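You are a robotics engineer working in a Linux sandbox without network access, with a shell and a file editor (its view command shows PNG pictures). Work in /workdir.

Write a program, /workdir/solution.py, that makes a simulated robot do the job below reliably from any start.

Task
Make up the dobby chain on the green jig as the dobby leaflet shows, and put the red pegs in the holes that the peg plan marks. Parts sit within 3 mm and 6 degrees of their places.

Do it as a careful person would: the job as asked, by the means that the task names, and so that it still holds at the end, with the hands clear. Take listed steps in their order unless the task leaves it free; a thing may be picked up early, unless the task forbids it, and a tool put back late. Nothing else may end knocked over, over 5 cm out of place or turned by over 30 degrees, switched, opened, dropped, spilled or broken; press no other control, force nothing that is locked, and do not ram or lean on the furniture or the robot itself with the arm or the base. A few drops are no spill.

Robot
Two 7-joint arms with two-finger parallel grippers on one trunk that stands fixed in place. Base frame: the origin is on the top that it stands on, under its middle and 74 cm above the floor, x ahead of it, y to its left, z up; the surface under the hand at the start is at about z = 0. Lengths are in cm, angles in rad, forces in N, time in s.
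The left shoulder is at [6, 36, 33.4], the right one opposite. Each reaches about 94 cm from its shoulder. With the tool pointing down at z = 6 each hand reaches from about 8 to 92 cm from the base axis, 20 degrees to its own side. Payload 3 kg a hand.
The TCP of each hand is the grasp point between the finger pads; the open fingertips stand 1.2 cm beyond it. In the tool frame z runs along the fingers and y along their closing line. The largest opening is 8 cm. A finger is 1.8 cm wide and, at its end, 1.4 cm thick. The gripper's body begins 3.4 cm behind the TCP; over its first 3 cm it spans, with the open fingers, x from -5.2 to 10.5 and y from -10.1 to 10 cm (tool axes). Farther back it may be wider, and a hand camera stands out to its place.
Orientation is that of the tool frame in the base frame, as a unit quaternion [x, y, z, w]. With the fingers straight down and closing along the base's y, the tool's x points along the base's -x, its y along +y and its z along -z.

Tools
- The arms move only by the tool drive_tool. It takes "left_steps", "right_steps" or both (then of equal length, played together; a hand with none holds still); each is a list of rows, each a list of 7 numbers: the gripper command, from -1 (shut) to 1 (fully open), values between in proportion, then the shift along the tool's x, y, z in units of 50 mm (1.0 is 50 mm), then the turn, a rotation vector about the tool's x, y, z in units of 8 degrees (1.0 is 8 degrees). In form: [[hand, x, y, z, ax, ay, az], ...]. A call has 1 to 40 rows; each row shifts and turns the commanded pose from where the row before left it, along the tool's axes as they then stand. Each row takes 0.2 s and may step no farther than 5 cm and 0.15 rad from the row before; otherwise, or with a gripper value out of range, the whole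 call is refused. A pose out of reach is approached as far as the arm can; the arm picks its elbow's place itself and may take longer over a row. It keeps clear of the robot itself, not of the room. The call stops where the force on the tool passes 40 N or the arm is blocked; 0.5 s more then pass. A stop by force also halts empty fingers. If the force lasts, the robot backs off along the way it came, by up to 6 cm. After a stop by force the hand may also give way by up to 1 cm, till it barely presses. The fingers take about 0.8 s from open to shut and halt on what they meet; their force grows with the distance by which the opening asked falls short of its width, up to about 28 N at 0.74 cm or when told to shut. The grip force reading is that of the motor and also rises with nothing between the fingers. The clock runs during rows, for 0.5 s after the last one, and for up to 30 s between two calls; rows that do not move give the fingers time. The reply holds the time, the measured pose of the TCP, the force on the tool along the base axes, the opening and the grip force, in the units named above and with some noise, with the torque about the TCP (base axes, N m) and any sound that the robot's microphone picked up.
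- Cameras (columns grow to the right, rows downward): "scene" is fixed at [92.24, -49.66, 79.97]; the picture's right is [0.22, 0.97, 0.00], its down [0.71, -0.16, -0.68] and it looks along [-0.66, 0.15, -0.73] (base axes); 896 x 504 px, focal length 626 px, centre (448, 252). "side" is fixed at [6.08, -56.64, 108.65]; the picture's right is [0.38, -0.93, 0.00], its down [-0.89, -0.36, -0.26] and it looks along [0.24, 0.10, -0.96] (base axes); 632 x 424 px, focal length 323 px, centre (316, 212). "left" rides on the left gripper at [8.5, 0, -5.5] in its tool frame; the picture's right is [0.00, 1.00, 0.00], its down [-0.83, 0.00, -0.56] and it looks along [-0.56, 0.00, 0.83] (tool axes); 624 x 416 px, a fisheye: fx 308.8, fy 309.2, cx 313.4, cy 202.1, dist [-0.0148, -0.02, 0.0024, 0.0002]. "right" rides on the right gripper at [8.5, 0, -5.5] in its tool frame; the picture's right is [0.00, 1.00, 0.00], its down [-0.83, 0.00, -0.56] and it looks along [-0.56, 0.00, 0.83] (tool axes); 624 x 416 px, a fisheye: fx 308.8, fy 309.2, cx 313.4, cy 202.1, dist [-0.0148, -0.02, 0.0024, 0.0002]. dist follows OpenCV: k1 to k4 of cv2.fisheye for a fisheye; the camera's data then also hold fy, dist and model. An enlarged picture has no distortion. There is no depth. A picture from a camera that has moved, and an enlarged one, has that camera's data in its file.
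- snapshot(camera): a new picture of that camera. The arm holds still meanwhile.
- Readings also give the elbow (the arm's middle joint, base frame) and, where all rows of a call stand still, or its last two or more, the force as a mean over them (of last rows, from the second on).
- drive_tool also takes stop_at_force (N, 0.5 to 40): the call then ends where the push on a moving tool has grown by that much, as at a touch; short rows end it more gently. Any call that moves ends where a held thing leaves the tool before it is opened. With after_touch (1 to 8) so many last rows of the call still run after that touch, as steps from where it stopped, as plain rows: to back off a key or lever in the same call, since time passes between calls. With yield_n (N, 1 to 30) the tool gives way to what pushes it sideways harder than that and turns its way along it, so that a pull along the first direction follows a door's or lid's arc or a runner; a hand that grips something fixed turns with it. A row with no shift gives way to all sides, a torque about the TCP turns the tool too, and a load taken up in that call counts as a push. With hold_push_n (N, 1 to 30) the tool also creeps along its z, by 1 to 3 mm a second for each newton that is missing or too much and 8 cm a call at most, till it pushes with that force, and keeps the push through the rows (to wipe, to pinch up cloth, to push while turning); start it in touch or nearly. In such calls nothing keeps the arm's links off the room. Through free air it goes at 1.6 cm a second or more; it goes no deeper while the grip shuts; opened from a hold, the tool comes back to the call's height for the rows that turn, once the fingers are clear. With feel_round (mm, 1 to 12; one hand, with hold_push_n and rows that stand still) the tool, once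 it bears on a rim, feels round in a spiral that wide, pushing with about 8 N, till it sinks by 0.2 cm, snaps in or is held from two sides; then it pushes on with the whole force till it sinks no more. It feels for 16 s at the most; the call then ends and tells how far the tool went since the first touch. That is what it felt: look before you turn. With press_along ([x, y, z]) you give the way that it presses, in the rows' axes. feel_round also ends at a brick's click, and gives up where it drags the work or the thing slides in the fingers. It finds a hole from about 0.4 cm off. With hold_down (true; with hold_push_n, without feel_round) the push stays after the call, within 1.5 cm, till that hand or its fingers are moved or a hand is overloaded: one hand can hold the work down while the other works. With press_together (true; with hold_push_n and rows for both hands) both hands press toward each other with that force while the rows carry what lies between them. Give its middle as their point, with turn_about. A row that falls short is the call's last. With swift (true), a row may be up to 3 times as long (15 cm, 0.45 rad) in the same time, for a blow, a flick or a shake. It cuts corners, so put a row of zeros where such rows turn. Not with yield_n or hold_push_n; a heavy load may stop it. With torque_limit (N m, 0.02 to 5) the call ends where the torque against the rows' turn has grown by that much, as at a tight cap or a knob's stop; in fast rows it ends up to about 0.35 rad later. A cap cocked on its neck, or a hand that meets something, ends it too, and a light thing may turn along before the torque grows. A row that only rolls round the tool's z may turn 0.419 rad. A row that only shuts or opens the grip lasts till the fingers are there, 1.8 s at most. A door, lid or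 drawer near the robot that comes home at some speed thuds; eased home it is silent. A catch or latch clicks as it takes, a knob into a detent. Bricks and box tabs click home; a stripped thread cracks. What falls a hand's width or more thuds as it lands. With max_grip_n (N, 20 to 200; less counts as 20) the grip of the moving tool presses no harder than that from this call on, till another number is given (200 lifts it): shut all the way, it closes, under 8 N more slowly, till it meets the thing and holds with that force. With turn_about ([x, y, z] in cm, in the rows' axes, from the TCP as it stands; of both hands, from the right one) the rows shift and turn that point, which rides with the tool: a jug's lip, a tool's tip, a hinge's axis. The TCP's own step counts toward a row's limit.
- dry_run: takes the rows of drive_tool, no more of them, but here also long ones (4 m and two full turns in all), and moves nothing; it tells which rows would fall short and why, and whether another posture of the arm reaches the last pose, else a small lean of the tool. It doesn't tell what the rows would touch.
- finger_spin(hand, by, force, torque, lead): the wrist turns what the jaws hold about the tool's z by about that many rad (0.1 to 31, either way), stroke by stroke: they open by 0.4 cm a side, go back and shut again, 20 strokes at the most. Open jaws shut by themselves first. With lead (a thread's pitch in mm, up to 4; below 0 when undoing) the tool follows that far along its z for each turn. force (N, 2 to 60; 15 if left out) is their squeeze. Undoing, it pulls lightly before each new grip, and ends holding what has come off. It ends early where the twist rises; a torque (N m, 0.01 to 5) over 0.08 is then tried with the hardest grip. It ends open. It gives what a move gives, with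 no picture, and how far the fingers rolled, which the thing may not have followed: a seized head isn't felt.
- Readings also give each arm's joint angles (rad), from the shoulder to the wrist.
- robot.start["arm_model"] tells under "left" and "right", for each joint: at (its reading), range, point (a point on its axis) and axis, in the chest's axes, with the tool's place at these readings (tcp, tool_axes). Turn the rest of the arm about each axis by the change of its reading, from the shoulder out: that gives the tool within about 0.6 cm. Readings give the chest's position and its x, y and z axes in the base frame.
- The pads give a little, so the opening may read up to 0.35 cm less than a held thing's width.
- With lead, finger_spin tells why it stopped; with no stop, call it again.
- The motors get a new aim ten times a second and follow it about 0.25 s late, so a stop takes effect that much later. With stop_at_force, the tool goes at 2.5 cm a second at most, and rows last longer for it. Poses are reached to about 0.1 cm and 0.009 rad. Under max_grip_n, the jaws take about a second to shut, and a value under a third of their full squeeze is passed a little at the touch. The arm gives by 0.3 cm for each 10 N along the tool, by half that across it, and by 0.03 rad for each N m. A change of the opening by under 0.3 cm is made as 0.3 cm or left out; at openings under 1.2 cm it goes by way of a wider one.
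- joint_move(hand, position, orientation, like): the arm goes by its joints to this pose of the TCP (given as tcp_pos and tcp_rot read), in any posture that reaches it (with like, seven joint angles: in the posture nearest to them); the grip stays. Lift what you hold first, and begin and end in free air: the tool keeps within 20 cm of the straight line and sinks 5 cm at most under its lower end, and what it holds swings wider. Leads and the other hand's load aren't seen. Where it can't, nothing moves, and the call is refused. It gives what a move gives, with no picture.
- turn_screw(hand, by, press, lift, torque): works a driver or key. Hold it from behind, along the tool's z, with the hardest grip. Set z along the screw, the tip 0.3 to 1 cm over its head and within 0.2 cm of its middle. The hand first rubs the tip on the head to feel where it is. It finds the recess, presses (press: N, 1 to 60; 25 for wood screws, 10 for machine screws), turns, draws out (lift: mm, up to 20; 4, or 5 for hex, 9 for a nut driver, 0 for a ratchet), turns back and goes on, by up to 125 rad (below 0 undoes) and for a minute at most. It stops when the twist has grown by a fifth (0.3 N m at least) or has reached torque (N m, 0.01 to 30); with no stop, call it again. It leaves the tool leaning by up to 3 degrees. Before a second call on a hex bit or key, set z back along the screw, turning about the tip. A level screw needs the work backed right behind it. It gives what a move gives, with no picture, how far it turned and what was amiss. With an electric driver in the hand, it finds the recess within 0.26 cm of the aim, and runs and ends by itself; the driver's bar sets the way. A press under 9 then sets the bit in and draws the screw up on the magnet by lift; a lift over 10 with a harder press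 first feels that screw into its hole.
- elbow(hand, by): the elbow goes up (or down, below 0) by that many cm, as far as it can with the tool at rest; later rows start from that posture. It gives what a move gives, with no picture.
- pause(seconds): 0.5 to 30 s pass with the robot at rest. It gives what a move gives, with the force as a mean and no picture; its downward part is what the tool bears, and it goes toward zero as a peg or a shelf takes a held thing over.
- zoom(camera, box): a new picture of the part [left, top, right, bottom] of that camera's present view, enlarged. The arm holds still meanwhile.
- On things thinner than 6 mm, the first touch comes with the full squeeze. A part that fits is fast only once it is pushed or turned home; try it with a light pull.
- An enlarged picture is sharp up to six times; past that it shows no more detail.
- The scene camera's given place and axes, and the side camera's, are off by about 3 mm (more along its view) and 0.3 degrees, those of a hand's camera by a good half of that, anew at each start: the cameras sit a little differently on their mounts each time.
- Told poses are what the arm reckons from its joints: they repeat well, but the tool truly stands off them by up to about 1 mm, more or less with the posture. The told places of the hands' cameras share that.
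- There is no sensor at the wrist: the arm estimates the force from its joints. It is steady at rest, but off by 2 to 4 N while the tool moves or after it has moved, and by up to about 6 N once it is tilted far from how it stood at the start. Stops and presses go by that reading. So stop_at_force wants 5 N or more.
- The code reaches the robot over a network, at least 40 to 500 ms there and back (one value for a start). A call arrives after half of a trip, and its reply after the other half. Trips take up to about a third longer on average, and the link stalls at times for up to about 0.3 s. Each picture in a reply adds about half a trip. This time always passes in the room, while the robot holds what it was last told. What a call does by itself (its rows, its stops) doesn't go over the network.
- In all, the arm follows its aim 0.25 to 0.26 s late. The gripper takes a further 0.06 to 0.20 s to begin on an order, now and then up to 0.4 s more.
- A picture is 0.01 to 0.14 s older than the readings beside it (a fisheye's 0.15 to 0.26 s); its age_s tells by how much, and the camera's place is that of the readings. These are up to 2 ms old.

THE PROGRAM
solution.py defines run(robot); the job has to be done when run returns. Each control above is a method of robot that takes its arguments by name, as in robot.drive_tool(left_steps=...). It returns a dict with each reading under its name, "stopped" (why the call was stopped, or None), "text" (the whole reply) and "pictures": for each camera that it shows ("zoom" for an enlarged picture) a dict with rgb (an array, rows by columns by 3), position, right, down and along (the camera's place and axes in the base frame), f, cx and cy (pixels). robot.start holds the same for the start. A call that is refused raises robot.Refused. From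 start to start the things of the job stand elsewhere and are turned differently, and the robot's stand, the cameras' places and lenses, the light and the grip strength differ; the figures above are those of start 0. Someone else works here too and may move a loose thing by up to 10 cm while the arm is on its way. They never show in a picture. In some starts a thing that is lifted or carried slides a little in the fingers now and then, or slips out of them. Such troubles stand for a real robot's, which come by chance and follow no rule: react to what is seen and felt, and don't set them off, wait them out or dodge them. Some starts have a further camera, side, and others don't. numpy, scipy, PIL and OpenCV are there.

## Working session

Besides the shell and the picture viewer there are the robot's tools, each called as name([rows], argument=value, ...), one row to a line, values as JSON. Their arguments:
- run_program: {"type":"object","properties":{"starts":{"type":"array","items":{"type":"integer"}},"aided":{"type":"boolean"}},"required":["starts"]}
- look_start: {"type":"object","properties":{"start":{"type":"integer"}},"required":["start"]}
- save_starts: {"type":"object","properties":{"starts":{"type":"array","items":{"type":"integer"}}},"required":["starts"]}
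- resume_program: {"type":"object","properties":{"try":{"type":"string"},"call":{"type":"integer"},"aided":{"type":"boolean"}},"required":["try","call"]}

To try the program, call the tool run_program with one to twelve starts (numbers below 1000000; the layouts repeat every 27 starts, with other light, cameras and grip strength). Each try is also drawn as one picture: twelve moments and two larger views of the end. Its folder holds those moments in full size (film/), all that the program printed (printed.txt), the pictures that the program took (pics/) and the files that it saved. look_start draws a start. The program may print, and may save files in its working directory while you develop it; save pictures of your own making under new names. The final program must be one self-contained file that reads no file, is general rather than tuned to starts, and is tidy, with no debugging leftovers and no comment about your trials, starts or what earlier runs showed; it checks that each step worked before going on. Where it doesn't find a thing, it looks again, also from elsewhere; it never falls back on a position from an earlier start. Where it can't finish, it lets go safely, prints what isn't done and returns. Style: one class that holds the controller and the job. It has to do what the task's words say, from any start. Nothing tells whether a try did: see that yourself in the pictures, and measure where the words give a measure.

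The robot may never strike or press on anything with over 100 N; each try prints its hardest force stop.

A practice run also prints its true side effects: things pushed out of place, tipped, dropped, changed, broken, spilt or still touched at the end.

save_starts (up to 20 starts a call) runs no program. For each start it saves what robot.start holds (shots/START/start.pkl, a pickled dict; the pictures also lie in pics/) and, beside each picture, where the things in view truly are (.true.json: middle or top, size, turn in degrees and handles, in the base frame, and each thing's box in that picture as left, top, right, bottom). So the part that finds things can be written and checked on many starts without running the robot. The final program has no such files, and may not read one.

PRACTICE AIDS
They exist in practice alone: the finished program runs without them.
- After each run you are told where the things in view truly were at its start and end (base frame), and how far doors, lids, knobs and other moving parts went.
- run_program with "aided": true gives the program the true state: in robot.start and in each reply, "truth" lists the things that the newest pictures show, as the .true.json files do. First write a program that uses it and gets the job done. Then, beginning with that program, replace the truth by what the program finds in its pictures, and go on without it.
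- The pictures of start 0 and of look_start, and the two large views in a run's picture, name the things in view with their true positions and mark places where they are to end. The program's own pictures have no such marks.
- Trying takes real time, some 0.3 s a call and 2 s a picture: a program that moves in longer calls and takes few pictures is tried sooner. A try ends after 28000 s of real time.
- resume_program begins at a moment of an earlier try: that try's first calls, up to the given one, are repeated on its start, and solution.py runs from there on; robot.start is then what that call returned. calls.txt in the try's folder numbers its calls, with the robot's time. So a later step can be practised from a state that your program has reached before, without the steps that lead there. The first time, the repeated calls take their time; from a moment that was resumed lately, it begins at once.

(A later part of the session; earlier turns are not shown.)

```bash
cd /workdir; cat src/30_camera.py src/40_things.py
```

```text
# ---------------------------------------------------------------- cameras

def make_view(picture):
    left, _, right = np.linalg.svd([picture["right"], picture["down"], picture["along"]])
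    return Record(rgb=picture.get("rgb"), origin=np.array(picture["position"], float), axes=left @ right,
                  focal=np.array([picture["f"], picture.get("fy", picture["f"])], float),
                  centre=np.array([picture["cx"], picture["cy"]], float),
                  fisheye=picture["dist"] if picture.get("model") == "fisheye" else None)


def bend(view, angle):
    return 1 + sum(k * angle ** (2 * n + 2) for n, k in enumerate(view.fisheye))


def project(view, points):
    """Pixels of points; those behind the camera fall far outside the picture."""
    local = (points - view.origin) @ view.axes.T
    if view.fisheye is None:
        flat = local[..., :2] / np.maximum(local[..., 2:], 1e-3)
    else:
        off_axis = np.hypot(local[..., :1], local[..., 1:2]) + 1e-9
        angle = np.arctan2(off_axis, local[..., 2:])
        flat = local[..., :2] / off_axis * angle * bend(view, np.minimum(angle, 1.3))
    return flat * view.focal + view.centre


def rays(view, pixels):
    flat = (np.asarray(pixels, float) - view.centre) / view.focal
    if view.fisheye is None:
        local = np.concatenate([flat, np.ones_like(flat[..., :1])], -1)
    else:
        bent = np.linalg.norm(flat, axis=-1, keepdims=True) + 1e-9
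        angle = bent
        for _ in range(8):
            angle = bent / bend(view, angle)
        local = np.concatenate([flat / bent * np.sin(angle), np.cos(angle)], -1)
    return unit(local @ view.axes)


def on_level(view, pixels, height):
    """Where the rays through these pixels meet the level plane at this height."""
    way = rays(view, pixels)
    return view.origin + way * (height - view.origin[2]) / np.minimum(way[..., 2:], -1e-3)


def hidden(origin, points, boxes=(), balls=()):
    """Which points lie behind a box or a ball, seen from the origin."""
    way = points - origin
    length = np.linalg.norm(way, axis=-1)
    blocked = np.zeros(length.shape, bool)
    for b in boxes:
        start = (origin - b.pose[:3, 3]) @ b.pose[:3, :3]
        step = way @ b.pose[:3, :3] + 1e-9
        half = b.half + b.rounding
        first, second = (-half - start) / step, (half - start) / step
        enter, leave = np.minimum(first, second).max(-1), np.maximum(first, second).min(-1)
        blocked |= (enter < leave) & (leave > 0) & (enter < 1 - 0.15 / length)
    for *centre, radius in balls:
        share = np.clip(way @ (centre - origin) / length ** 2, 0, 1)
        blocked |= np.linalg.norm(origin + share[..., None] * way - centre, axis=-1) < radius
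    return blocked


def camera_poses(point, distance, leans, sides=range(0, 360, 45)):
    """Tool poses from which the hand's camera looks at a point, the easiest first.

    The camera leans away from the plumb line by one of leans, toward one of the bearings in sides.
    """
    poses = []
    for lean, side, yaw in product(leans, sides, range(-150, 181, 30)):
        if lean or side == sides[0]:
            attitude = turn("z", side) @ turn("y", lean) @ turn("z", yaw - side) @ DOWN
            camera = shift(*point) @ attitude @ turn("z", 90) @ shift(z=-distance)
            tool = camera @ inverse(CAMERA_MOUNT)
            poses.append((lean + 0.15 * abs(yaw) + 20 * tool[2, 2], tool))
    return [tool for _, tool in sorted(poses, key=lambda entry: entry[0])]


def hand_blocks(tool, opening):
    """The parts of a hand that hide things from its own camera."""
    inner = opening / 2 - 0.05
    fingers = [block((-0.95, 1.1), sorted((side * inner, side * (inner + thick))), span)
               for side in (-1, 1) for thick, span in ((1.7, (-0.6, 1.25)), (2.8, (-3.4, -0.6)))]
    return moved(tool, fingers + [block((-2.2, 2.2), (-11, 11), (-12, -3.3))])


def in_picture(view, pixels, border=3):
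    height, width = view.rgb.shape[:2]
    inside = np.all((pixels > border) & (pixels < (width - 1 - border, height - 1 - border)), -1)
    if view.fisheye is not None:
        inside &= np.linalg.norm(pixels - view.centre, axis=-1) < 0.48 * width
    return inside


def visible(view, points, boxes=()):
    seen = in_picture(view, project(view, points))
    seen[seen] = ~hidden(view.origin, points[seen], [*view.blocks, *boxes], view.balls)
    return seen


def sample(image, pixels):
    pixels = np.clip(pixels, -1e4, 1e4).astype(np.float32)
    return cv2.remap(image, pixels[..., 0], pixels[..., 1], cv2.INTER_LINEAR,
                     borderMode=cv2.BORDER_REPLICATE)


def ramp(value, low, high):
    return np.clip((value - low) / (high - low), 0, 1)


def hues(rgb):
    """Log ratios red to green and green to blue, and the log of green."""
    logs = np.log(cv2.GaussianBlur(rgb.astype(np.float32), (0, 0), 0.8) + 8)
    return logs[..., 0] - logs[..., 1], logs[..., 1] - logs[..., 2], logs[..., 1]


def table_hue(rgb):
    """The hue of the blue table top, which tells a camera's colour cast."""
    red, yellow, light = hues(rgb)
    bluish = (yellow < np.percentile(yellow, 25)) & (red < 0.1) & (light > 3.8) & (light < 5.2)
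    return np.median(red[bluish]), np.median(yellow[bluish])


def colour_maps(rgb, cast):
    """How much each pixel looks like each material, from 0 to 1."""
    red, yellow, light = hues(rgb)
    red, yellow = red - cast[0], yellow - cast[1]
    lead = yellow - red
    wood = ramp(red, 0.08, 0.16) * ramp(yellow, 0.28, 0.36) * ramp(lead, 0.0, 0.07) * ramp(lead, 0.36, 0.27)
    glare = ramp(light, 5.3, 5.42) * (1 - wood)
    return {
        "red": ramp(lead, -0.2, -0.5),
        "brass": np.maximum(ramp(lead, 0.22, 0.36) * ramp(red, 0.03, 0.12), glare),
        "wood": wood,
        "brown": ramp(lead, 0.07, 0.01) * ramp(lead, -0.35, -0.2) * ramp(yellow, 0.18, 0.28),
        "green": ramp(yellow, 0.12, 0.22) * ramp(red, 0.1, 0.02),
        "pale": ramp(yellow, 0.04, 0.1) * ramp(red, 0.0, 0.06) * ramp(light, 4.7, 4.95) * ramp(lead, -0.1, 0),
        "warm": ramp(red + yellow, 0.05, 0.3),
        "dark": ramp(light, 5.4, 3.2)}


# ---------------------------------------------------------------- the things of the job

def ring(radius, z, x=0.0, y=0.0, count=24):
    angles = np.linspace(0, 2 * np.pi, count, endpoint=False)
    return np.c_[x + radius * np.cos(angles), y + radius * np.sin(angles), np.full(count, z)]


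def piece(colour, spacing, *corners):
    """A convex piece of a model; a flat one shows only from above."""
    corners = np.vstack(corners)
    return Record(colour=colour, spacing=spacing, corners=corners, flat=np.ptp(corners[:, 2]) == 0)


def link_rim(z, inset=0.0):
    return np.vstack([ring(0.43 - inset, z, x, y, 16) for x in (-1.59, 1.59) for y in (-0.16, 0.16)])


LAG_HALF = np.array([10.8, 1.3, 0.9])
PEG_HOLES = np.array([7.0, 4.2, 1.4, -1.4, -4.2, -7.0])
PIN_HOLES = lattice((-9.6, 9.6), (-0.7, 0.7))
LAG_HOLES = ([piece("dark", 0.17, ring(0.38, 0.9, x)) for x in PEG_HOLES]
             + [piece("dark", 0.15, ring(0.225, 0.9, x, y)) for x, y in PIN_HOLES])
LAG_TOP = [piece("wood", 0.3, lattice((-1, 1), (-1, 1), (1,)) * LAG_HALF)] + LAG_HOLES
# Each part has its origin in its middle and z up as it sits in the chain; long parts lie along x.
MODELS = {
    "lag": [piece("wood", 0.6, lattice((-1, 1), (-1, 1), (-1, 1)) * LAG_HALF)] + LAG_HOLES,
    "link": [piece("brass", 0.15, link_rim(0.2), link_rim(1.07), link_rim(1.11, 0.04))]
            + [piece("warm", 0.2, ring(0.185, 0.2, x, 0, 12), ring(0.185, -0.95, x, 0, 12),
                     ring(0.09, -1.1, x, 0, 12)) for x in (-1.5, 1.5)],
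    "peg": [piece("red", 0.12, ring(0.6, -0.4), ring(0.6, 1.66), ring(0.55, 1.76), ring(0.44, 1.8)),
            piece("wood", 0.12, ring(0.35, -0.4), ring(0.35, -1.62), ring(0.2, -1.8))],
    "jig": [piece("green", 1.5, lattice((-11.1, 9.4), (-12.2, 12.2), (0, 1.8))),
            piece("pale", 0.4, lattice((-10.9, -9.05), (-10, 10), (1.8,)))],
    "rack": [piece("brown", 0.8, lattice((-10.5, 10.5), (-3.95, 3.95), (0, 2.3)))]}
# A card's origin is under the middle of its lower edge; x runs back and the face leans that way.
CARD_FACE = shift(z=0.3) @ turn("y", -60)
CARD_SIZES = {"leaflet": (29.7, 42.0), "plan": (20.4, 19.4)}
MODELS.update({name: [piece("pale", 0.8, carry(CARD_FACE, lattice((0, high), (-wide / 2, wide / 2), (0, -0.1))))]
               for name, (high, wide) in CARD_SIZES.items()})
# The marks of the peg plan: rows from the numbers upward, columns 1 to 6.
PLAN_MARKS = carry(CARD_FACE, lattice(4.8 + 3.47 * np.arange(4), 2.76 * (2.5 - np.arange(6)), (0,)))
# The finger pads of the open hand as its camera sees them, traced on the planes of their faces.
PAD_OUTLINE = np.array([(-0.86, -0.61), (0.79, -1.48), (2.31, -1.48), (2.31, -0.31), (0.74, 1.04),
                        (-0.31, 1.07), (-0.79, 0.79), (-0.89, 0.24)])
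PADS = [piece("dark", 0.15, np.insert(PAD_OUTLINE, 1, side * 4.0, 1)) for side in (-1, 1)]

SLOTS = np.array([-6.6, -2.2, 2.2, 6.6])
BODIES = {
    "lag": [box(np.eye(4), LAG_HALF, 0.4)],
    "link": [block((-2, 2), (-0.6, 0.6), (0.2, 1.1), 0.2), block((-1.75, 1.75), (-0.3, 0.3), (-1.1, 0.6), 0.2)],
    "peg": [block((-0.6, 0.6), (-0.6, 0.6), (-1.9, 2.0), 0.58)],
    "jig": [block((-11.1, 9.4), (-12.2, 12.2), (-1, 1.8)), block((-1.1, 1.1), (-14.2, 14.2), (-1, 0.3)),
            block((-0.5, 0.5), (-13.7, 13.7), (-1, 0.7)),
            block((-8.6, 8.6), (10.9, 12.2), (0, 2.8)), block((-8.6, 8.6), (-12.2, -10.9), (0, 2.8))]
           + [block((x - 0.85, x + 0.85), (y - 1.2, y + 1.2), (0, 2.6))
              for x in (-8.5, -4.4, 0, 4.4, 8.5) for y in (-9.2, 9.2)],
    "rack": [block((-10.6, 10.6), (-4.05, 4.05), (-1, 2.35))]}
BODIES.update({name: moved(CARD_FACE, [block((-1, high), (-wide / 2, wide / 2), (-3, 0.05))])
               + [block((1, high * 0.6), (-wide / 2, wide / 2), (-1, 1.5))]
               for name, (high, wide) in CARD_SIZES.items()})

# The ways a part may rest, by the height of its coloured body over the ground: that body's
# footprint and the poses that go with it. A pose that reaches below the ground needs a hole.
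RESTS = {
    "lag": [(1.8, (21.6, 2.6), [shift(z=0.9), shift(z=0.9) @ turn("x", 180)]
             + [shift(z=1.3) @ turn("x", roll) for roll in (90, -90)])],
    "link": [(1.75, (4.0, 1.2), [shift(z=1.1)]),
             (0.55, (4.0, 1.1), [shift(z=-0.2), shift(z=1.1) @ turn("x", 180)]
              + [turn("z", yaw) @ shift(0, 0.65, 0.59) @ turn("x", 90) for yaw in (0, 180)])],
    "peg": [(2.0, (1.2, 1.2), [shift(z=1.8), shift(z=0.4)]),
            (0.6, (2.2, 1.2), [turn("z", yaw) @ shift(-0.7, 0, 0.6) @ turn("y", 90) for yaw in (0, 180)])]}
KINDS = ("lag", "link", "peg")
COLOURS = {"lag": "wood", "link": "brass", "peg": "red"}
# Turns that leave a part as it was.
SPINS = {kind: np.array([turn("z", yaw) for yaw in range(0, 360, step)])
         for kind, step in zip(KINDS, (180, 180, 15))}
PART_BALLS = {"lag": balls_at(lattice(np.linspace(-10, 10, 11), (0,), (0,)), 1.6),
              "link": balls_at(lattice((-1.3, 0, 1.3), (0,), (-0.4, 0.5)), 0.8),
              "peg": balls_at(lattice((0,), (0,), (-1.2, 0, 1.2)), 0.7)}
# How far a part goes down from where it first meets its slot or holes.
SEAT_DEPTH = {"lag": 0.75, "link": 1.3, "peg": 1.4}


def lowest(kind, pose):
    return min(carry(pose, part.corners)[:, 2].min() for part in MODELS[kind])


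def grasp_table(kind, *families):
    """Tool poses in a part's frame, without those that only differ by a spin of the part.

    A family gives points, the closing line, the way down, how far the fingers reach down past
    the point, the width held, a penalty and the pitches of the tool about the closing line.
    """
    table = []
    for points, closing, down, reach, width, penalty, pitches in families:
        for number, pitch, side in product(range(len(points)), pitches, (1, -1)):
            attitude = np.eye(4)
            attitude[:3, :3] = np.c_[np.cross(closing, down) * side, np.multiply(closing, side), down]
            corner = 0.9 * np.abs(turn("y", pitch)[2, :3]).sum()
            pose = (shift(*points[number]) @ attitude @ shift(z=reach - corner) @ turn("y", pitch)
                    @ shift(z=0.9 - FINGER_TIP))
            if all(np.abs(SPINS[kind] @ known.pose - pose).max((1, 2)).min() > 1e-6 for known in table):
                table.append(Record(pose=pose, width=width, penalty=penalty + 0.6 * number + (pitch / 32) ** 2))
    return sorted(table, key=lambda grasp: grasp.penalty)


X, Y, Z = np.eye(3)
GRASPS = {
    "lag": grasp_table(
        "lag",
        (lattice((0, 3, 6, 8), (0,), (0.9,)), Y, -Z, 0.8, 2.6, 0, (0, -15, 15, 30)),
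        (lattice((3, 6), (0,), (0,)), Y, Z, 0.4, 2.6, 2, (0, 20)),
        (lattice((3, 6), (0,), (0,)), Z, Y, 0.2, 1.8, 2, (0, 20))),
    "link": grasp_table(
        "link",
        (lattice((0, 0.5, 1.05), (0,), (1.1,)), Y, -Z, 0.72, 1.15, 0, (0, -15, 15, 30, 44)),
        (lattice((1.05, 0), (0,), (1.1,)), Y, Z, -0.15, 1.15, 2.5, (0, -15, 20, 40)),
        (lattice((1.05, 1.7), (0,), (1.1,)), Y, Z, -0.42, 1.15, 5, (0,)),
        (lattice((2,), (0,), (0.68,)), Y, -X, 0.85, 1.15, 3, (0,)),
        (lattice((0,), (0, 0.5), (1.1,)), X, -Z, 0.72, 4.0, 2, (0, -15, 15, 30, 44)),
        (lattice((0,), (0, 0.5), (1.1,)), X, Z, -0.15, 4.0, 1.5, (0, -15, 20, 40)),
        (lattice((0,), (0,), (0.68, 0.2, 1.15)), X, Y, 0.43, 4.0, 1.5, (0, -15, 20, 40)),
        (lattice((0,), (0,), (0.68,)), Z, Y, 0.43, 0.85, 2, (0, -15, 20))),
    "peg": grasp_table(
        "peg",
        (lattice((0,), (0,), (1.8,)), Y, -Z, 1.5, 1.2, 0, (0, -20, -30, 15, 30, 42, 49, 54)),
        (lattice((0,), (0,), (1.8,)), Y, -Z, 0.9, 1.2, 1.5, (0, 20, 40)),
        (lattice((0,), (0,), (1.1,)), Y, X, 0.46, 1.2, 0.5, (38, 46, 54)),
        (lattice((0,), (0,), (-0.3,)), Y, X, 0.46, 1.2, 2, (0, -15, 20, 40, 50)),
        (lattice((0,), (0,), (-1.6,)), Y, X, 0.46, 0.7, 6, (0, -15, -20, 40)),
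        (lattice((0,), (0,), (0,)), Z, X, 0.46, 3.6, 3.5, (0, 20, 40, 50)))}


def chain_places(jig, marks):
    """Where the parts belong, each with the slots and spots of the holes that take it."""
    slots = [jig @ shift(x, 0, 2.7) @ turn("z", 90) for x in SLOTS]
    places = [("lag", slot, []) for slot in slots]
    for end, row in product((9.6, -9.6), range(3)):
        places.append(("link", jig @ shift(SLOTS[row] + 2.2, end, 3.4),
                       [(slots[row], (end, -0.7, 0.9)), (slots[row + 1], (end, 0.7, 0.9))]))
    for row, column in np.argwhere(marks):
        places.append(("peg", jig @ shift(SLOTS[row], PEG_HOLES[column], 4.0),
                       [(slots[row], (PEG_HOLES[column], 0, 0.9))]))
    return [Record(kind=kind, pose=pose, holes=holes) for kind, pose, holes in places]


def aligned(kind, pose, like):
    """The pose of a part, spun so as to be as near to another as it can."""
    spun = pose @ SPINS[kind]
    return spun[np.argmax((spun[:, :3, :3] * like[:3, :3]).sum((1, 2)))]


def sits_in(place, pose):
    way, spin = difference(place.pose, aligned(place.kind, pose, place.pose))
    askew = np.linalg.norm(spin[:2] if place.kind == "peg" else spin)
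    return np.hypot(*way[:2]) < 0.6 and abs(way[2]) < 0.4 * SEAT_DEPTH[place.kind] and askew < (0.04 if place.kind == "lag" else 0.2)
```

```bash
cd /workdir; cat src/50_finding.py src/55_handling.py
```

```text
# ---------------------------------------------------------------- finding things in pictures

def outline(view, pose, model, boxes):
    """Points along a model's visible contours, their outward normals and their pieces."""
    points, normals, owners, first = [], [], [], None
    for number, part in enumerate(model):
        corners = carry(pose, part.corners)
        if part.flat and unit(view.origin - corners[0]) @ pose[:3, 2] < 0.2:
            continue
        cone = ConvexHull(np.vstack([view.origin, corners]), qhull_options="QJ")
        rim = (cone.simplices == 0).any(1)
        if not rim.any():
            continue
        start, end = corners[np.sort(cone.simplices[rim])[:, 1:].T - 1]
        lengths = np.linalg.norm(np.cross(end - start, unit(start - view.origin)), axis=1) + 1e-9
        reached = np.cumsum(lengths)
        along = np.arange(part.spacing / 2, reached[-1], part.spacing)
        edge = np.searchsorted(reached, along)
        spots = end[edge] + (start - end)[edge] * ((reached[edge] - along) / lengths[edge])[:, None]
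        outward = cone.equations[rim, :3]
        free = np.ones(len(spots), bool)
        if first is None:
            first = outward
        elif not part.flat:
            free = ((spots - view.origin) @ first.T).max(1) > 0.06
        points.append(spots[free])
        normals.append(outward[edge][free])
        owners.append(np.full(free.sum(), number))
    if not points:
        return np.zeros((0, 3)), np.zeros((0, 3)), np.zeros(0, int)
    points, normals, owners = (np.concatenate(values) for values in (points, normals, owners))
    seen = visible(view, points, boxes)
    return points[seen], normals[seen], owners[seen]


def edges_near(view, points, normals, colours, reach):
    """The offsets and strengths of the best few edges along each normal, and their tolerance."""
    pixel = np.linalg.norm(points - view.origin, axis=1) / view.focal[0]
    span = np.maximum(reach / 12, 1.2 * pixel)
    step = np.maximum(reach / 24, span / 3)
    steps = np.arange(-24, 25)
    offsets = steps * step[:, None]
    centre = project(view, points)
    rate = (project(view, points + 0.01 * normals) - centre) / 0.01

    def profile(image, gap, rows=slice(None)):
        places = (offsets + gap * span[:, None])[rows]
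        return sample(image, centre[rows, None] + places[..., None] * rate[rows, None])

    inner, outer = profile(view.smooth, -1), profile(view.smooth, 1)
    change = np.linalg.norm(inner - outer, axis=-1) / (inner.mean((1, 2))[:, None] + 40)
    change = ndimage.gaussian_filter1d(change, 1.0, axis=1)
    agreement = np.zeros_like(change)
    for colour in set(colours):
        rows = colours == colour
        agreement[rows] = profile(view.maps[colour], -2, rows) - profile(view.maps[colour], 2, rows)
    strength = change / (change + 0.2) * (0.2 + 0.8 * ramp(agreement, 0, 0.4))
    before, here, after = change[:, :-2], change[:, 1:-1], change[:, 2:]
    peaks = (here >= before) & (here > after) & (np.abs(offsets[:, 1:-1]) < reach + span[:, None])
    places = offsets[:, 1:-1] + step[:, None] * (before - after) / (2 * (before + after) - 4 * here - 1e-9)
    strength = np.where(peaks, strength[:, 1:-1], 0)
    best = np.argsort(-strength, axis=1)[:, :4]
    return (np.take_along_axis(np.where(peaks, places, 0), best, 1), np.take_along_axis(strength, best, 1),
            np.maximum(span, reach / 6))


def fit(views, pose, model, freedom, reaches, boxes=(), axes=np.eye(3)):
    """Shift and turn a model, about its origin, till its contours lie on edges in the pictures.

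    freedom gives the doubt in each of three shifts (cm) and three turns (degrees) along the
    columns of axes; edges are sought within each of the reaches in turn. Returns the pose, the
    mean match of the contour points from 0 to 1 and their number.
    """
    scale = np.array(freedom) * np.r_[1, 1, 1, np.full(3, np.pi / 180)]
    basis = (np.kron(np.eye(2), axes) * scale)[:, scale > 0]
    random = np.random.default_rng(0)
    total = np.zeros(basis.shape[1])
    names = np.array([part.colour for part in model])
    quality = count = 0
    for reach in reaches:
        found = []
        for view in views:
            points, normals, owners = outline(view, pose, model, boxes)
            if len(points):
                rates = np.c_[normals, np.cross(points - pose[:3, 3], normals)] @ basis
                found.append((rates, *edges_near(view, points, normals, names[owners], reach)))
        if not found:
            return Record(pose=pose, quality=0.0, count=0)
        rates, places, strengths, tolerance = (np.concatenate(values) for values in zip(*found))
        count, rows = len(rates), np.arange(len(rates))
        trials = random.normal(size=(40, len(total))) * np.minimum(1, 0.4 * reach / (rates.std(0) + 1e-9))
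        trials[0] = 0
        for width in (3, 2, 1.4, 1, 1, 1):
            misses = places - (trials @ rates.T)[..., None]
            closeness = 1 / (1 + (misses / (width * tolerance[:, None])) ** 2)
            chosen = (strengths * closeness).argmax(2)
            near = np.take_along_axis(closeness, chosen[..., None], 2)[..., 0]
            match = strengths[rows, chosen] * near
            weights = match * near / (width * tolerance) ** 2
            normal = (weights[:, None] * rates.T) @ rates + 0.5 * np.eye(len(total))
            pull = (weights * places[rows, chosen]) @ rates - 0.5 * total
            trials = np.linalg.solve(normal, pull[..., None])[..., 0]
        best = np.argmax(match.sum(1) - 0.5 * ((trials + total) ** 2).sum(1))
        total, quality = total + trials[best], match[best].mean()
        way = basis @ trials[best]
        pose = shift(*way[:3]) @ pose
        pose[:3, :3] = Rotation.from_rotvec(way[3:]).as_matrix() @ pose[:3, :3]
    return Record(pose=pose, quality=quality, count=count)


def ground_height(points, supports):
    """The height of the highest support under each point."""
    height = np.zeros(points.shape[:-1])
    for b in supports:
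        local = (points - b.pose[:3, 3]) @ b.pose[:3, :3]
        over = np.all(np.abs(local[..., :2]) < b.half[:2], -1)
        height[over] = np.maximum(height[over], b.pose[2, 3] + b.half[2])
    return height


def chart(views, xs, ys, cell, boxes=(), supports=()):
    """A grid over the table, with the weight that each view has in each cell."""
    x, y = np.meshgrid(np.arange(*xs, cell), np.arange(*ys, cell), indexing="ij")
    points = np.stack([x, y, 0 * x], -1)
    points[..., 2] = ground_height(points, supports)
    stride = max(1, int(0.6 / cell))
    coarse = points[::stride, ::stride] + (0, 0, 1.2)
    weights = []
    for view in views:
        steep = ramp(-unit(coarse - view.origin)[..., 2], 0.45, 1.0)
        weight = cv2.erode((steep * visible(view, coarse, boxes)).astype(np.float32), np.ones((3, 3)))
        weights.append(np.kron(weight, np.ones((stride, stride), np.float32))[:len(x), :x.shape[1]])
    return Record(points=points, cell=cell, views=views, weights=weights)


def sweep(grid, colour, height):
    """How much each cell, at this height over its ground, has the colour in the views that see it."""
    total = np.zeros(grid.points.shape[:2], np.float32)
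    for view, weight in zip(grid.views, grid.weights):
        if weight.any():
            part = ndimage.find_objects((weight > 0).astype(int))[0]
            pixels = project(view, grid.points[part] + (0, 0, height))
            total[part] += weight[part] * sample(view.maps[colour], pixels)
    return total / np.maximum(sum(grid.weights), 0.1)


def patches(grid, image, size, rim, yaws, least, most, open_back=False):
    """Poses of the best rectangles of this size that are filled in the image and have an empty rim."""
    half = int((np.hypot(*size) / 2 + 1.5 * rim) / grid.cell)
    x, y = np.mgrid[-half:half + 1, -half:half + 1] * grid.cell
    scores = []
    for yaw in np.radians(yaws):
        along, across = x * np.cos(yaw) + y * np.sin(yaw), y * np.cos(yaw) - x * np.sin(yaw)
        outside = np.maximum(np.abs(along) - size[0] / 2, np.abs(across) - size[1] / 2)
        inside = ramp(outside, grid.cell / 2, -grid.cell / 2)
        around = (outside > rim / 3) & (outside < rim * 4 / 3) & ~(open_back & (along > size[0] / 2))
        scores.append(cv2.filter2D(image, -1, inside / inside.sum() - around / around.sum(),
                                   borderType=cv2.BORDER_CONSTANT))
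    best, yaw = np.max(scores, 0), np.array(yaws)[np.argmax(scores, 0)]
    poses = []
    while len(poses) < most and best.max() > least:
        cell = np.unravel_index(best.argmax(), best.shape)
        poses.append(shift(*grid.points[cell]) @ turn("z", yaw[cell]))
        local = (grid.points - poses[-1][:3, 3]) @ poses[-1][:3, :3]
        best[np.all(np.abs(local[..., :2]) < np.array(size) * 0.6 + 0.5, -1)] = 0
    return poses


def colour_share(views, kind, pose, boxes):
    """How much the middle of a part in this pose shows the part's colour."""
    corners = MODELS[kind][0].corners
    points = carry(pose, (corners + corners.mean(0)) / 2)
    shares = [sample(view.maps[COLOURS[kind]], project(view, points)[None])[0, visible(view, points, boxes)]
              for view in views]
    return np.concatenate(shares + [[0.0]]).mean()


def match(views, kind, pose, freedom, reaches, boxes, axes=np.eye(3)):
    """Fit a part; its quality counts the colour as well as the contours."""
    if kind == "peg":
        freedom = np.array(freedom) * np.r_[1, 1, 1, np.abs(pose[:3, 2] @ axes) < 0.9]
    found = fit(views, pose, MODELS[kind], freedom, reaches, boxes, axes)
    found.quality *= ramp(colour_share(views, kind, found.pose, boxes), 0, 0.7) * ramp(found.count, 0, 20)
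    return found


def held_part(view, tool, load):
    """The pose of a part in the fingers, or None where the picture doesn't make it out.

    The pose that is believed stands unless one in which the part has slid fits clearly better.
    """
    play, axes = 4 * (load.width > 3), tool[:3, :3]
    firm = match([view], load.kind, tool @ inverse(load.pose), (0.15, 0.1, 0.15, play, 3, play),
                 (0.3, 0.12, 0.06), (), axes)
    firm.quality *= 1.2
    matches = [firm]
    for pitch in (0,) if firm.quality > 0.4 else (0, -45, -20, 20, 45):
        pose = tool @ shift(z=0.7) @ turn("y", pitch) @ shift(z=-0.7) @ inverse(load.pose)
        matches.append(match([view], load.kind, pose, (0.5, 0.15, 0.5, play, 8, play),
                             (0.8, 0.3, 0.12, 0.06), (), axes))
    best = max(matches, key=lambda found: found.quality)
    return best.pose if best.quality > 0.3 else None


def facing(views, pose, boxes):
    """The views that look down on a spot."""
    point = pose[None, :3, 3] + (0, 0, 0.8)
    return [view for view in views if unit(view.origin - point)[0, 2] > 0.5 and visible(view, point, boxes)[0]]


def resting_poses(grid, kind, most, blank=()):
    """Poses in which parts of this kind may rest where the grid shows their colour."""
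    poses = []
    for height, size, rests in RESTS[kind]:
        image = sweep(grid, COLOURS[kind], height) * (box_distance(grid.points, blank) > 0)
        yaws = range(0, 180, 180 if size[0] == size[1] else 3 if kind == "lag" else 15)
        for spot in patches(grid, image, size, 0.6, yaws, 0.2, most):
            poses += [spot @ rest for rest in rests if lowest(kind, spot @ rest) > -0.1]
    return poses


def distinct(kind, matches, most):
    """The best matches that don't overlap; a part counts as upright unless another way fits better."""
    kept = []
    for found in sorted(matches, key=lambda m: -m.quality * (1.4 if kind == "lag" and m.pose[2, 2] > 0.9 else 1)):
        middle = carry(found.pose, MODELS[kind][0].corners).mean(0, keepdims=True)
        taken = [b for other in kept for b in moved(other.pose, BODIES[kind])]
        if found.quality > 0.3 and len(kept) < most and box_distance(middle, taken)[0] > 0.5:
            kept.append(found)
    return kept


def find_jig(views):
    grid = chart(views, (0, 60), (-80, 50), 0.5)
    spots = patches(grid, sweep(grid, "green", 1.8), (20.5, 24.4), 3, range(-12, 13, 6), 0.4, 1)
    return spots[0] @ shift(0.85) if spots else None


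def find_cards(views, jig):
    """The leaflet and the peg plan, by the lower edges of their faces."""
    x, y = jig[:2, 3]
    grid = chart(views, (x + 10, x + 42), (y - 54, y + 46), 0.4, FIXTURES[1:])
    pale, cards = sweep(grid, "pale", 0.3), {}
    for name, (_, wide) in CARD_SIZES.items():
        for spot in patches(grid, pale, (3, wide), 2, range(-36, 37, 3), 0.2, 1, open_back=True):
            found = fit(views, spot @ shift(-1.5), MODELS[name], (1.5, 1.5, 0, 0, 0, 5), (2.5, 1.0, 0.4), FIXTURES[1:])
            if found.quality > 0.35:
                cards[name] = found.pose
                pale[np.abs(carry(inverse(found.pose), grid.points)[..., 1]) < wide / 2 + 1] = 0
    return cards


def find_racks(views, jig):
    x, y = jig[:2, 3]
    grid = chart(views, (x - 28, x + 28), (y - 54, y + 20), 0.4, FIXTURES[1:])
    spots = patches(grid, sweep(grid, "brown", 2.3), (21, 7.9), 1.2, range(0, 180, 5), 0.3, 2)
    return [fit(views, spot, MODELS["rack"], (1, 1, 0, 0, 0, 4), (1.0, 0.4), FIXTURES[1:]).pose for spot in spots]


def read_marks(view, plan):
    """Which holes the plan marks, by row and column, or None unless every mark is plain to see."""
    points = carry(plan, PLAN_MARKS[:, None] + ring(0.7, 0) @ CARD_FACE[:3, :3].T)
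    red = sample(view.maps["red"], project(view, points)).mean(1)
    if visible(view, points).all() and np.all(np.abs(red - 0.5) > 0.25) and red.max() > 0.5:
        return red.reshape(4, 6) > 0.5
    return None


def settled(kind, pose, supports):
    """A measured pose made exact where it is all but one of the ways to rest on flat ground."""
    ground = ground_height(pose[None, :3, 3], supports)[0]
    for rest in [rest for _, _, rests in RESTS[kind] for rest in rests]:
        spun = pose @ (np.array([turn("z", yaw) for yaw in range(360)]) if kind == "peg" else np.eye(4)[None])
        near = spun[np.argmax(spun[:, 2, :3] @ rest[2, :3])]
        way = near[:3, :3] @ rest[:3, :3].T
        if way[2, 2] > np.cos(np.radians(1.5 if kind == "lag" else 6)) and abs(pose[2, 3] - ground - rest[2, 3]) < 0.35:
            exact = turn("z", np.degrees(np.arctan2(way[1, 0], way[0, 0]))) @ rest
            exact[:3, 3] = *pose[:2, 3], ground + rest[2, 3]
            return exact
    return shift(z=max(0.0, -lowest(kind, pose))) @ pose


# Spots round the jig over which the table is surveyed.
SURVEY_SPOTS = ((0, 0), (12, -16), (12, -41), (-14, -42), (-16, -17), (-16, 8), (-12, 32), (10, 34), (12, 9))


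# ---------------------------------------------------------------- holding parts

SLACK = 0.3
HOVER_HEIGHT = 8.6
STAND_OFF = 11.0
# What may follow a pick, the best first: seat the part, pass it to the other hand, or rest it on the table.
WAYS = ("seat", "pass", "rest")
# Ever freer departures from a listed grasp: roll, twist and pitch in degrees, and a lift.
WRIGGLES = (np.zeros((1, 4)), lattice((0, -7, 7, -13, 13), (0,), (0,), (0,)),
            lattice((0, -7, 7), (0, -10, 10, -20, 20), (0, -2, 2), (0, 0.2)))


def laden(kind, grasp):
    """The hand with a part in it, as balls in the tool frame."""
    balls = PART_BALLS[kind]
    return np.vstack([COARSE_HAND, np.c_[carry(inverse(grasp.pose), balls[:, :3]), balls[:, 3]]])


def tool_options(kind, grasp, poses, boxes, rise, wriggle=(0, 0, 0, 0)):
    """The tool poses that hold a part in one of these poses with the hand clear of the boxes.

    The hand has to be clear when raised by rise. With a wriggle it comes a little askew, and the
    part rights itself between the pads. Each option has a cost and the room at its sides.
    """
    roll, twist, pitch, lift = np.multiply(wriggle, (1, grasp.width < 1.5, 1, 1))
    skew = shift(z=0.9) @ turn("x", roll) @ turn("z", twist) @ shift(z=-0.9)
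    tools = (poses[:, None] @ SPINS[kind] @ grasp.pose @ turn("y", pitch) @ skew).reshape(-1, 4, 4)
    tools[:, 2, 3] += lift + abs(np.radians(roll)) * min(grasp.width / 2 + 1.6, 2.0) * (kind != "lag")
    opening = grasp.width + SLACK + 1.8 * abs(np.radians(twist))
    numbers = np.flatnonzero((tools[:, 2, 2] < -0.5) & (column_clearance(tools, opening + 1) > 0))
    if not len(numbers):
        return []
    balls = hand_balls(opening)
    numbers = numbers[clearance(shift(z=rise) @ tools[numbers], balls, boxes) > 0]
    if not len(numbers):
        return []
    gaps = np.minimum(clearance(shift(z=0.7) @ tools[numbers], balls, boxes), 1.0)
    askew = 0.3 * abs(roll) + 0.15 * abs(twist) + 8 * lift
    return [Record(tool=tools[n], number=n // len(SPINS[kind]), grasp=grasp, skew=skew, opening=opening, gap=gap,
                   cost=8 * max(0.7 - gap, 0) ** 2 + 1.5 * (1 + tools[n, 2, 2]) + askew)
            for n, gap in zip(numbers, gaps)]


def reach_cost(hand, tool):
    """A guess at how hard a tool pose is for an arm."""
    outward = tool[:2, 3] - (MIRROR[hand] @ ARM_BASE)[:2, 3]
    wrist = np.linalg.norm(outward - 20 * tool[:2, 2])
    return 0.08 * (max(36 - wrist, 0) + max(wrist - 64, 0)) + 0.3 * (1 + unit(outward) @ tool[:2, 0])


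def second_grasps(kind, held, grasp):
    """Tool poses in the part's frame at which another hand can take a held part in this grasp."""
    tools = SPINS[kind] @ grasp.pose
    tools = tools[tools[:, :3, 2] @ held.pose[:3, 2] < 0.6]
    if not len(tools):
        return tools
    relative = inverse(held.pose) @ tools
    balls = np.vstack([hand_balls(grasp.width + 1.2), finger_balls(grasp.width)])
    boxes = hand_boxes(held.width + 1.0) + hand_boxes(held.width)[:4]
    gaps = np.min([clearance(path, balls, boxes) for back in (0, 2.5, 6)
                   for path in (relative @ shift(z=-back), shift(z=back) @ relative)], 0)
    return tools[[n for n in np.argsort(-gaps)[:2] if gaps[n] > 0.15]]


def meeting_poses(giver, held, taken, spots):
    """Poses of a part in the air for a hand-over, those that suit both arms best first."""
    poses = np.tile(np.eye(4), (600, 1, 1))
    poses[:, :3, :3] = Rotation.random(600, random_state=0).as_matrix()
    merit = 0
    for hand, grasp in ((giver, held), (OTHER[giver], taken)):
        tools = MIRROR[hand] @ poses @ grasp
        merit = merit + tools[:, :3, 2] @ (0.1, 0.8, -0.6) + 0.15 * tools[:, 2, 0]
    return [shift(*spot) @ poses[n] for first in (0, 8, 16) for spot in spots
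            for n in np.argsort(-merit)[first:first + 8]]
```

```bash
cd /workdir; cat src/60_motion.py src/65_seeing.py
```

```text
# ---------------------------------------------------------------- controller and job

class DobbyChain:
    """Drives the two arms and does the job. A step that fails raises RuntimeError."""

    def __init__(self, robot):
        self.robot = robot
        self.reading = robot.start
        self.random = np.random.default_rng(0)
        self.opening = dict.fromkeys(HANDS, 8.0)
        self.load = dict.fromkeys(HANDS)
        self.camera_error = {hand: np.zeros(3) for hand in HANDS}
        self.cast = {}
        self.way_out = {hand: [] for hand in HANDS}
        self.active = "right"
        self.jig = None
        self.tall, self.low = [card_zone(-200, 200), block((-12, 75), (-200, 200), (0, 15))], []
        self.parts, self.places = [], []
        self.setbacks = []
        self.known = {}

    # ------------------------------------------------------------ readings and plain moves

    def call(self, control, **arguments):
        self.reading = {**self.reading, **getattr(self.robot, control)(**arguments)}
        return self.reading

    def tool(self, hand):
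        pose = shift(*self.reading[f"{hand}_tcp_pos"])
        pose[:3, :3] = Rotation.from_quat(self.reading[f"{hand}_tcp_rot"]).as_matrix()
        return pose

    def posture(self, hand):
        return np.array(self.reading[f"{hand}_joint angles"])

    def width(self, hand):
        return self.reading[f"{hand}_width"]

    def rows(self, hand, goal, step):
        """Rows of drive_tool for a straight line from where the tool is."""
        start = self.tool(hand)
        way, spin = difference(start, goal)
        count = int(max(np.linalg.norm(way) / step, np.linalg.norm(spin) / min(0.13, step / 8))) + 1
        poses = between(start, goal, count + 1)
        steps = inverse(poses[:-1]) @ poses[1:]
        turns = Rotation.from_matrix(steps[:, :3, :3]).as_rotvec(degrees=True)
        return np.c_[np.full(count, self.opening[hand] / 4 - 1), steps[:, :3, 3] / 5, turns / 8].tolist()

    def line(self, hand, goal, step=2.5, **guard):
        """Go straight to a pose; tells whether the hand got there."""
        rows = self.rows(hand, goal, step)
        for first in range(0, len(rows), 40):
            if self.call("drive_tool", **{f"{hand}_steps": rows[first:first + 40]}, **guard)["stopped"]:
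                break
        way, spin = difference(self.tool(hand), goal)
        return np.linalg.norm(way) < 0.45 and np.linalg.norm(spin) < 0.05

    def set_fingers(self, hand, opening):
        self.opening[hand] = opening
        self.call("drive_tool", **{f"{hand}_steps": [[opening / 4 - 1, 0, 0, 0, 0, 0, 0]]})

    # ------------------------------------------------------------ moves through the room

    def room(self, hand, postures, balls, other=None, close=False, opening=8.0):
        """Clearance to spare in each posture; below zero there is too little.

        balls stand for the hand with its load and other for the other arm, parked if left out.
        Close to the work less room will do, and the hand is checked apart.
        """
        frames = link_frames(hand, postures)
        arm = arm_points(frames)
        points = np.concatenate([arm[:, ARM_LINK > 1], carry(frames[:, 8], balls[:, :3])], 1)
        radii = np.r_[ARM_RADIUS[ARM_LINK > 1], balls[:, 3]]
        margin = 0.8 if close and other is not None else 2.3
        other = whole_arm(OTHER[hand], PARKED) if other is None else other
        palm = carry(frames[:, 8], COARSE_HAND[:, :3])
        gaps = box_distance(points, FIXTURES + AIRWAY + self.tall, 12) - radii
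        return np.min([gaps[:, :-len(balls)].min(1) - 0.8 if close else gaps.min(1) - 1.5,
                       ball_gap(points, radii, other) - margin,
                       ball_gap(palm, COARSE_HAND[:, 3], other[np.flatnonzero(SHOULDER)]) - 4.3,
                       column_clearance(frames[:, 8], opening),
                       self_clearance(frames, arm, palm)], 0)

    def bulk(self, hand):
        load = self.load[hand]
        return COARSE_HAND if load is None else laden(load.kind, load)

    def route(self, hand, goal, margin):
        """Postures from here to the goal with clear straight stretches between (RRT-Connect)."""
        start, balls = self.posture(hand), self.bulk(hand)
        other = whole_arm(OTHER[hand], self.posture(OTHER[hand]), self.bulk(OTHER[hand]))
        ends = self.room(hand, [start, goal], balls, other)

        def extend(first, second):
            path = np.linspace(first, second, int(np.abs(second - first).max() / 0.04) + 2)
            # Close to its ends a path needs no more room than they have.
            wanted = np.min([np.minimum(margin, spare - 0.3 + 2 * margin * np.abs(path - end).max(1))
                             for spare, end in zip(ends, (start, goal))], 0)
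            blocked = np.flatnonzero(self.room(hand, path, balls, other) < wanted)
            return (second, True) if not len(blocked) else (path[max(blocked[0] - 2, 0)], False)

        def grow(tree, aim):
            branch = min(tree, key=lambda b: np.square(b[-1] - aim).sum())
            reached, arrived = extend(branch[-1], aim)
            tree.append(branch + [reached])
            return arrived

        trees = [[start]], [[goal]]
        for attempt in range(600):
            near, far = trees[::1 if attempt % 2 else -1]
            if attempt:
                aim = start + (goal - start) * self.random.random()
                aim = aim + self.random.normal(0, min(0.15 + attempt / 60, 1.3), 7)
                grow(near, np.clip(aim, JOINT_RANGE[0] + 0.15, JOINT_RANGE[1] - 0.15))
            if grow(far, near[-1][-1]):
                break
        else:
            raise RuntimeError(f"no clear way for the {hand} arm")
        path = trees[0][-1] + trees[1][-1][-2::-1]
        if len(path) > 2:
            path = [q for pair in zip(path, path[1:]) for q in np.linspace(*pair, 4)[:-1]] + [goal]
        kept = [0]
        while kept[-1] < len(path) - 1:
            later = range(len(path) - 1, kept[-1] + 1, -1)
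            kept.append(next((n for n in later if extend(path[kept[-1]], path[n])[1]), kept[-1] + 1))
        return [path[n] for n in kept[1:]]

    def hop(self, hand, goal):
        """One straight stretch in joint space, halved while the tool would swing wide or dip.

        Tells whether the arm ended in the posture that was asked.
        """
        start = self.posture(hand)
        tools = link_frames(hand, np.linspace(start, goal, 9))[:, 8]
        points = tools[:, :3, 3]
        swing = np.linalg.norm(points - np.linspace(points[0], points[-1], 9), axis=1).max()
        dip = points[[0, -1], 2].min() - points[:, 2].min()
        if swing > 14 or dip > 3 or np.abs(goal - start).max() > 2.8:
            return self.hop(hand, (start + goal) / 2) and self.hop(hand, goal)
        try:
            reading = self.call("joint_move", hand=hand, position=points[-1].tolist(), like=goal.tolist(),
                                orientation=Rotation.from_matrix(tools[-1, :3, :3]).as_quat().tolist())
        except self.robot.Refused:
            return False
        if reading["stopped"]:
            raise RuntimeError(f"the {hand} arm was stopped on its way")
        return np.abs(self.posture(hand) - goal).max() < 0.4

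    def travel(self, hand, goal, alone=True):
        """Take an arm to a posture; unless the two work together, the other one parks first."""
        if alone:
            self.travel(OTHER[hand], PARKED, alone=False)
            self.active = hand
        if np.abs(self.posture(hand) - goal).max() < (0.2 if goal is PARKED else 0.005):
            return
        for margin in (1.5, 2.5, 3.5, 4.5):
            if all(self.hop(hand, posture) for posture in self.route(hand, goal, margin)):
                return
        raise RuntimeError(f"the {hand} arm did not get where it was sent")

    def free_postures(self, hand, tool, balls, other=None):
        """Postures for this tool pose that a long move may end in, the easiest first."""
        postures = postures_for(hand, tool)
        if len(postures):
            postures = postures[self.room(hand, postures, balls, other) > 0.5]
        return postures[np.argsort(awkwardness(postures) + 0.15 * np.abs(postures - self.posture(hand)).max(1))]

    # ------------------------------------------------------------ looking

    def raw_picture(self, hand, point=None, radius=None):
        """A picture from a hand at rest, enlarged to this radius round a point if one is given."""
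        self.call("pause", seconds=0.5)
        if point is None:
            return make_view(self.call("snapshot", camera=hand)["pictures"][hand])
        lens, camera = make_view(self.robot.start["pictures"][hand]), self.tool(hand) @ CAMERA_MOUNT
        lens.origin, lens.axes = camera[:3, 3], camera[:3, :3].T
        size = np.array(lens.rgb.shape[1::-1])
        half = np.clip(lens.focal[0] * radius / np.linalg.norm(point - lens.origin), 52, 170)
        centre = np.clip(project(lens, point), half + 1, size - half - 1)
        corners = np.r_[centre - half, centre + half].round().astype(int).tolist()
        return make_view(self.call("zoom", camera=hand, box=corners)["pictures"]["zoom"])

    def develop(self, hand, view, tool):
        view.origin = view.origin - tool[:3, :3] @ self.camera_error[hand]
        view.smooth = cv2.GaussianBlur(view.rgb.astype(np.float32), (0, 0), 0.7)
        view.maps = colour_maps(view.rgb, self.cast[hand])
        view.blocks = hand_blocks(tool, self.width(hand))
        view.balls = np.vstack([whole_arm(OTHER[hand], self.posture(OTHER[hand])),
                                whole_arm(hand, self.posture(hand))[:24]])
        return view

    def picture(self, hand, point=None, radius=None):
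        view = self.raw_picture(hand, point, radius)
        return self.develop(hand, view, self.tool(hand))

    def face(self, point, distance, leans=(0, 15, 30), sides=range(0, 360, 45), hands=None):
        """Point the camera of whichever hand gets there easily at a spot; returns that hand."""
        point = np.array(point, float)
        tools = camera_poses(point, distance, leans, sides)
        for some, hand in product((tools[:5], tools[5:]), hands or (self.active, OTHER[self.active])):
            for tool in some:
                for posture in self.free_postures(hand, tool, COARSE_HAND)[:1]:
                    arms = np.vstack([whole_arm(OTHER[hand], PARKED), whole_arm(hand, posture)[:len(ARM_BALLS)]])
                    blind = hidden((tool @ CAMERA_MOUNT)[:3, 3], point[None], FIXTURES[1:], arms)[0]
                    if awkwardness(posture)[0] < 2.5 and not blind:
                        self.travel(hand, posture)
                        if self.opening[hand] < 8:
                            self.set_fingers(hand, 8.0)
                        return hand
        return None

    def views_of(self, *aims):
        """Pictures for aims of a point, a distance, an enlargement's radius and perhaps leans and sides."""
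        views = []
        for point, distance, radius, *bearing in aims:
            hand = self.face(point, distance, *bearing)
            if hand:
                views.append(self.picture(hand, np.array(point) if radius else None, radius))
        return views

    def calibrate(self, hand):
        """Learn a camera's colour cast from the table and its place from the finger pads."""
        shots = []
        for x, y in ((26, 0), (26, -12), (30, -24)):
            if self.face(carry(MIRROR[hand], [(x, y, 0)])[0], 36, hands=[hand]):
                shots.append((self.raw_picture(hand), self.tool(hand)))
        if not shots:
            raise RuntimeError(f"the {hand} camera can't be brought over the table")
        self.cast[hand] = np.median([table_hue(view.rgb) for view, _ in shots], 0)
        for view, tool in shots:
            self.develop(hand, view, tool)
            view.origin, view.axes = carry(inverse(tool), [view.origin])[0], view.axes @ tool[:3, :3]
            view.blocks = view.balls = ()
        pads = fit([view for view, _ in shots], np.eye(4), PADS, (0.3, 0.3, 0.3, 0, 0, 0), (0.6, 0.25, 0.12))
        if pads.quality > 0.35:
            self.camera_error[hand] = pads.pose[:3, 3]

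    def locate_jig(self):
        for y in (-22, 10, -45):
            rough = find_jig(self.views_of(((30, y, 0), 60, None)))
            if rough is not None:
                top = rough[:3, 3] + (0, 0, 1.8)
                views = self.views_of((top, 30, None), (top, 30, 15))
                found = fit(views, rough, MODELS["jig"], (1, 1, 0, 0, 0, 3), (1.5, 0.5, 0.2))
                if found.quality > 0.35:
                    return found.pose
        raise RuntimeError("the green jig was not found")

    def read_plan(self, plan):
        middle = carry(plan, PLAN_MARKS).mean(0)
        front = np.degrees(np.arctan2(plan[1, 0], plan[0, 0])) + 180
        for distance, side in ((34, 0), (40, 15), (30, -15)):
            for view in self.views_of((middle, distance, 14, (50, 40, 30), (front + side, front - 20, front + 20))):
                found = fit([view], plan, MODELS["plan"], (0.5, 0.5, 0, 0, 0, 2), (1.0, 0.4))
                marks = read_marks(view, found.pose)
                if marks is not None:
                    return marks
        raise RuntimeError("the peg plan could not be read")

    def obstacles(self, but=()):
        """Boxes for the table and everything on it but some parts."""
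        parts = [b for part in self.parts if not any(part is other for other in but)
                 for b in moved(part.pose, BODIES[part.kind])]
        return FIXTURES + self.tall + self.low + parts

    def supports(self):
        lags = [b for part in self.parts if part.kind == "lag" for b in moved(part.pose, [box(np.eye(4), LAG_HALF)])
                if abs(part.pose[2, 2]) > 0.9]
        return [b for b in self.low if b.half[:2].min() > 1.05] + lags

    def blind_spot_views(self, views, xs, ys):
        """Further pictures, of what these views leave unseen within some limits."""
        grid = chart(views, xs, ys, 1.0, FIXTURES[1:] + self.tall)
        blind = (sum(grid.weights) < 0.5) & (box_distance(grid.points + (0, 0, 2), FIXTURES[1:] + self.tall) > 1)
        more = []
        for _ in range(10):
            if not blind.any():
                break
            spot = grid.points.reshape(-1, 3)[np.argmax(blind * ndimage.uniform_filter(1.0 * blind, 7))]
            blind &= np.linalg.norm(grid.points - spot, axis=-1) > 5
            for view in self.views_of((spot + (0, 0, 1), 32, None, (0, 15, 30, 42))):
                blind &= chart([view], xs, ys, 1.0, FIXTURES[1:] + self.tall).weights[0] < 0.3
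                more.append(view)
        return more

    def survey(self, margin):
        """Look over the table, so much beyond the usual, and list the parts on it and in the chain."""
        x, y = self.jig[:2, 3]
        spots = carry(self.jig, np.c_[SURVEY_SPOTS, np.zeros(len(SURVEY_SPOTS))])
        spots[:, :2] += self.random.uniform(-3, 3, 2)
        views = self.views_of(*[(spot, 34, None) for spot in spots])
        cards = find_cards(views, self.jig)
        if len(cards) == len(CARD_SIZES):
            self.tall = [b for name, pose in cards.items() for b in moved(pose, BODIES[name])] + neighbours(y)
        xs, ys = (x - 31 - margin, x + 19 + margin), (y - 53 - margin, y + 46 + margin)
        views += self.blind_spot_views(views, xs, ys)
        self.low = moved(self.jig, BODIES["jig"])
        self.low += [b for pose in find_racks(views, self.jig) for b in moved(pose, BODIES["rack"])]
        if not self.places:
            if "plan" not in cards:
                raise RuntimeError("the peg plan was not found")
            self.places = chain_places(self.jig, self.read_plan(cards["plan"]))
        self.parts = []
        for kind in KINDS:
            places = [place for place in self.places if place.kind == kind]
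            boxes = self.obstacles()[1:]
            grid = chart(views, np.add(xs, (-5, 10)), np.add(ys, (-4, 6)), 0.3 if kind == "lag" else 0.2, boxes,
                         self.supports())
            label = moved(self.jig, [block((-11.4, -8.6), (-10.5, 10.5), (-1, 3))] if kind == "link" else [])
            poses = [place.pose for place in places] + resting_poses(grid, kind, len(places) + 3, label)
            reaches = (1.5, 0.7, 0.3) if kind == "lag" else (0.7, 0.3)
            matches = [match(facing(views, pose, boxes), kind, pose, (0.5, 0.5, 0.15, 0, 0, 8), reaches, boxes)
                       for pose in poses]
            for found in distinct(kind, matches, len(places)):
                place = next((place for place in places if sits_in(place, found.pose)), None)
                plain = found.quality > 0.45 and found.pose[2, 2] > 0.9 and lowest(kind, found.pose) < 0.3
                self.parts.append(Record(kind=kind, pose=found.pose if place is None else place.pose,
                                         place=place, certain=plain or place is not None))
        for part in [part for part in self.parts if not part.certain]:
            self.inspect(part)

    def inspect(self, part):
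        """Look closely, from three sides, at how a part lies; forget it if it isn't there."""
        kind, (x, y, z) = part.kind, part.pose[:3, 3]
        distance, radius = (30, 13) if kind == "lag" else (22, 4)
        views = self.views_of(*[((x, y, z), distance, radius, *bearing) for bearing in (
            ((0, 15, 30),), ((32, 20), (90, 45, 135)), ((32, 20), (-90, -45, -135)))])
        boxes = self.obstacles(but=[part])[1:]
        span = radius + 1
        supports = [b for b in self.supports() if not np.allclose(b.pose, part.pose)]
        grid = chart(views, (x - span, x + span), (y - span, y + span), 0.2, boxes, supports)
        poses = [part.pose] + [pose for pose in resting_poses(grid, kind, 2) if np.hypot(*pose[:2, 3] - (x, y)) < 2]
        best = distinct(kind, [match(views, kind, pose, (0.5, 0.5, 0.5, 12, 12, 12), (1.0, 0.5, 0.25, 0.15), boxes)
                               for pose in poses], 1)
        if not best:
            self.parts = [other for other in self.parts if other is not part]
            return
        part.pose, part.certain = settled(kind, best[0].pose, supports), True
        part.place = next((place for place in self.open_places(kind) if sits_in(place, part.pose)), None)

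    def open_places(self, kind):
        return [place for place in self.places
                if place.kind == kind and not any(part.place is place for part in self.parts)]
```

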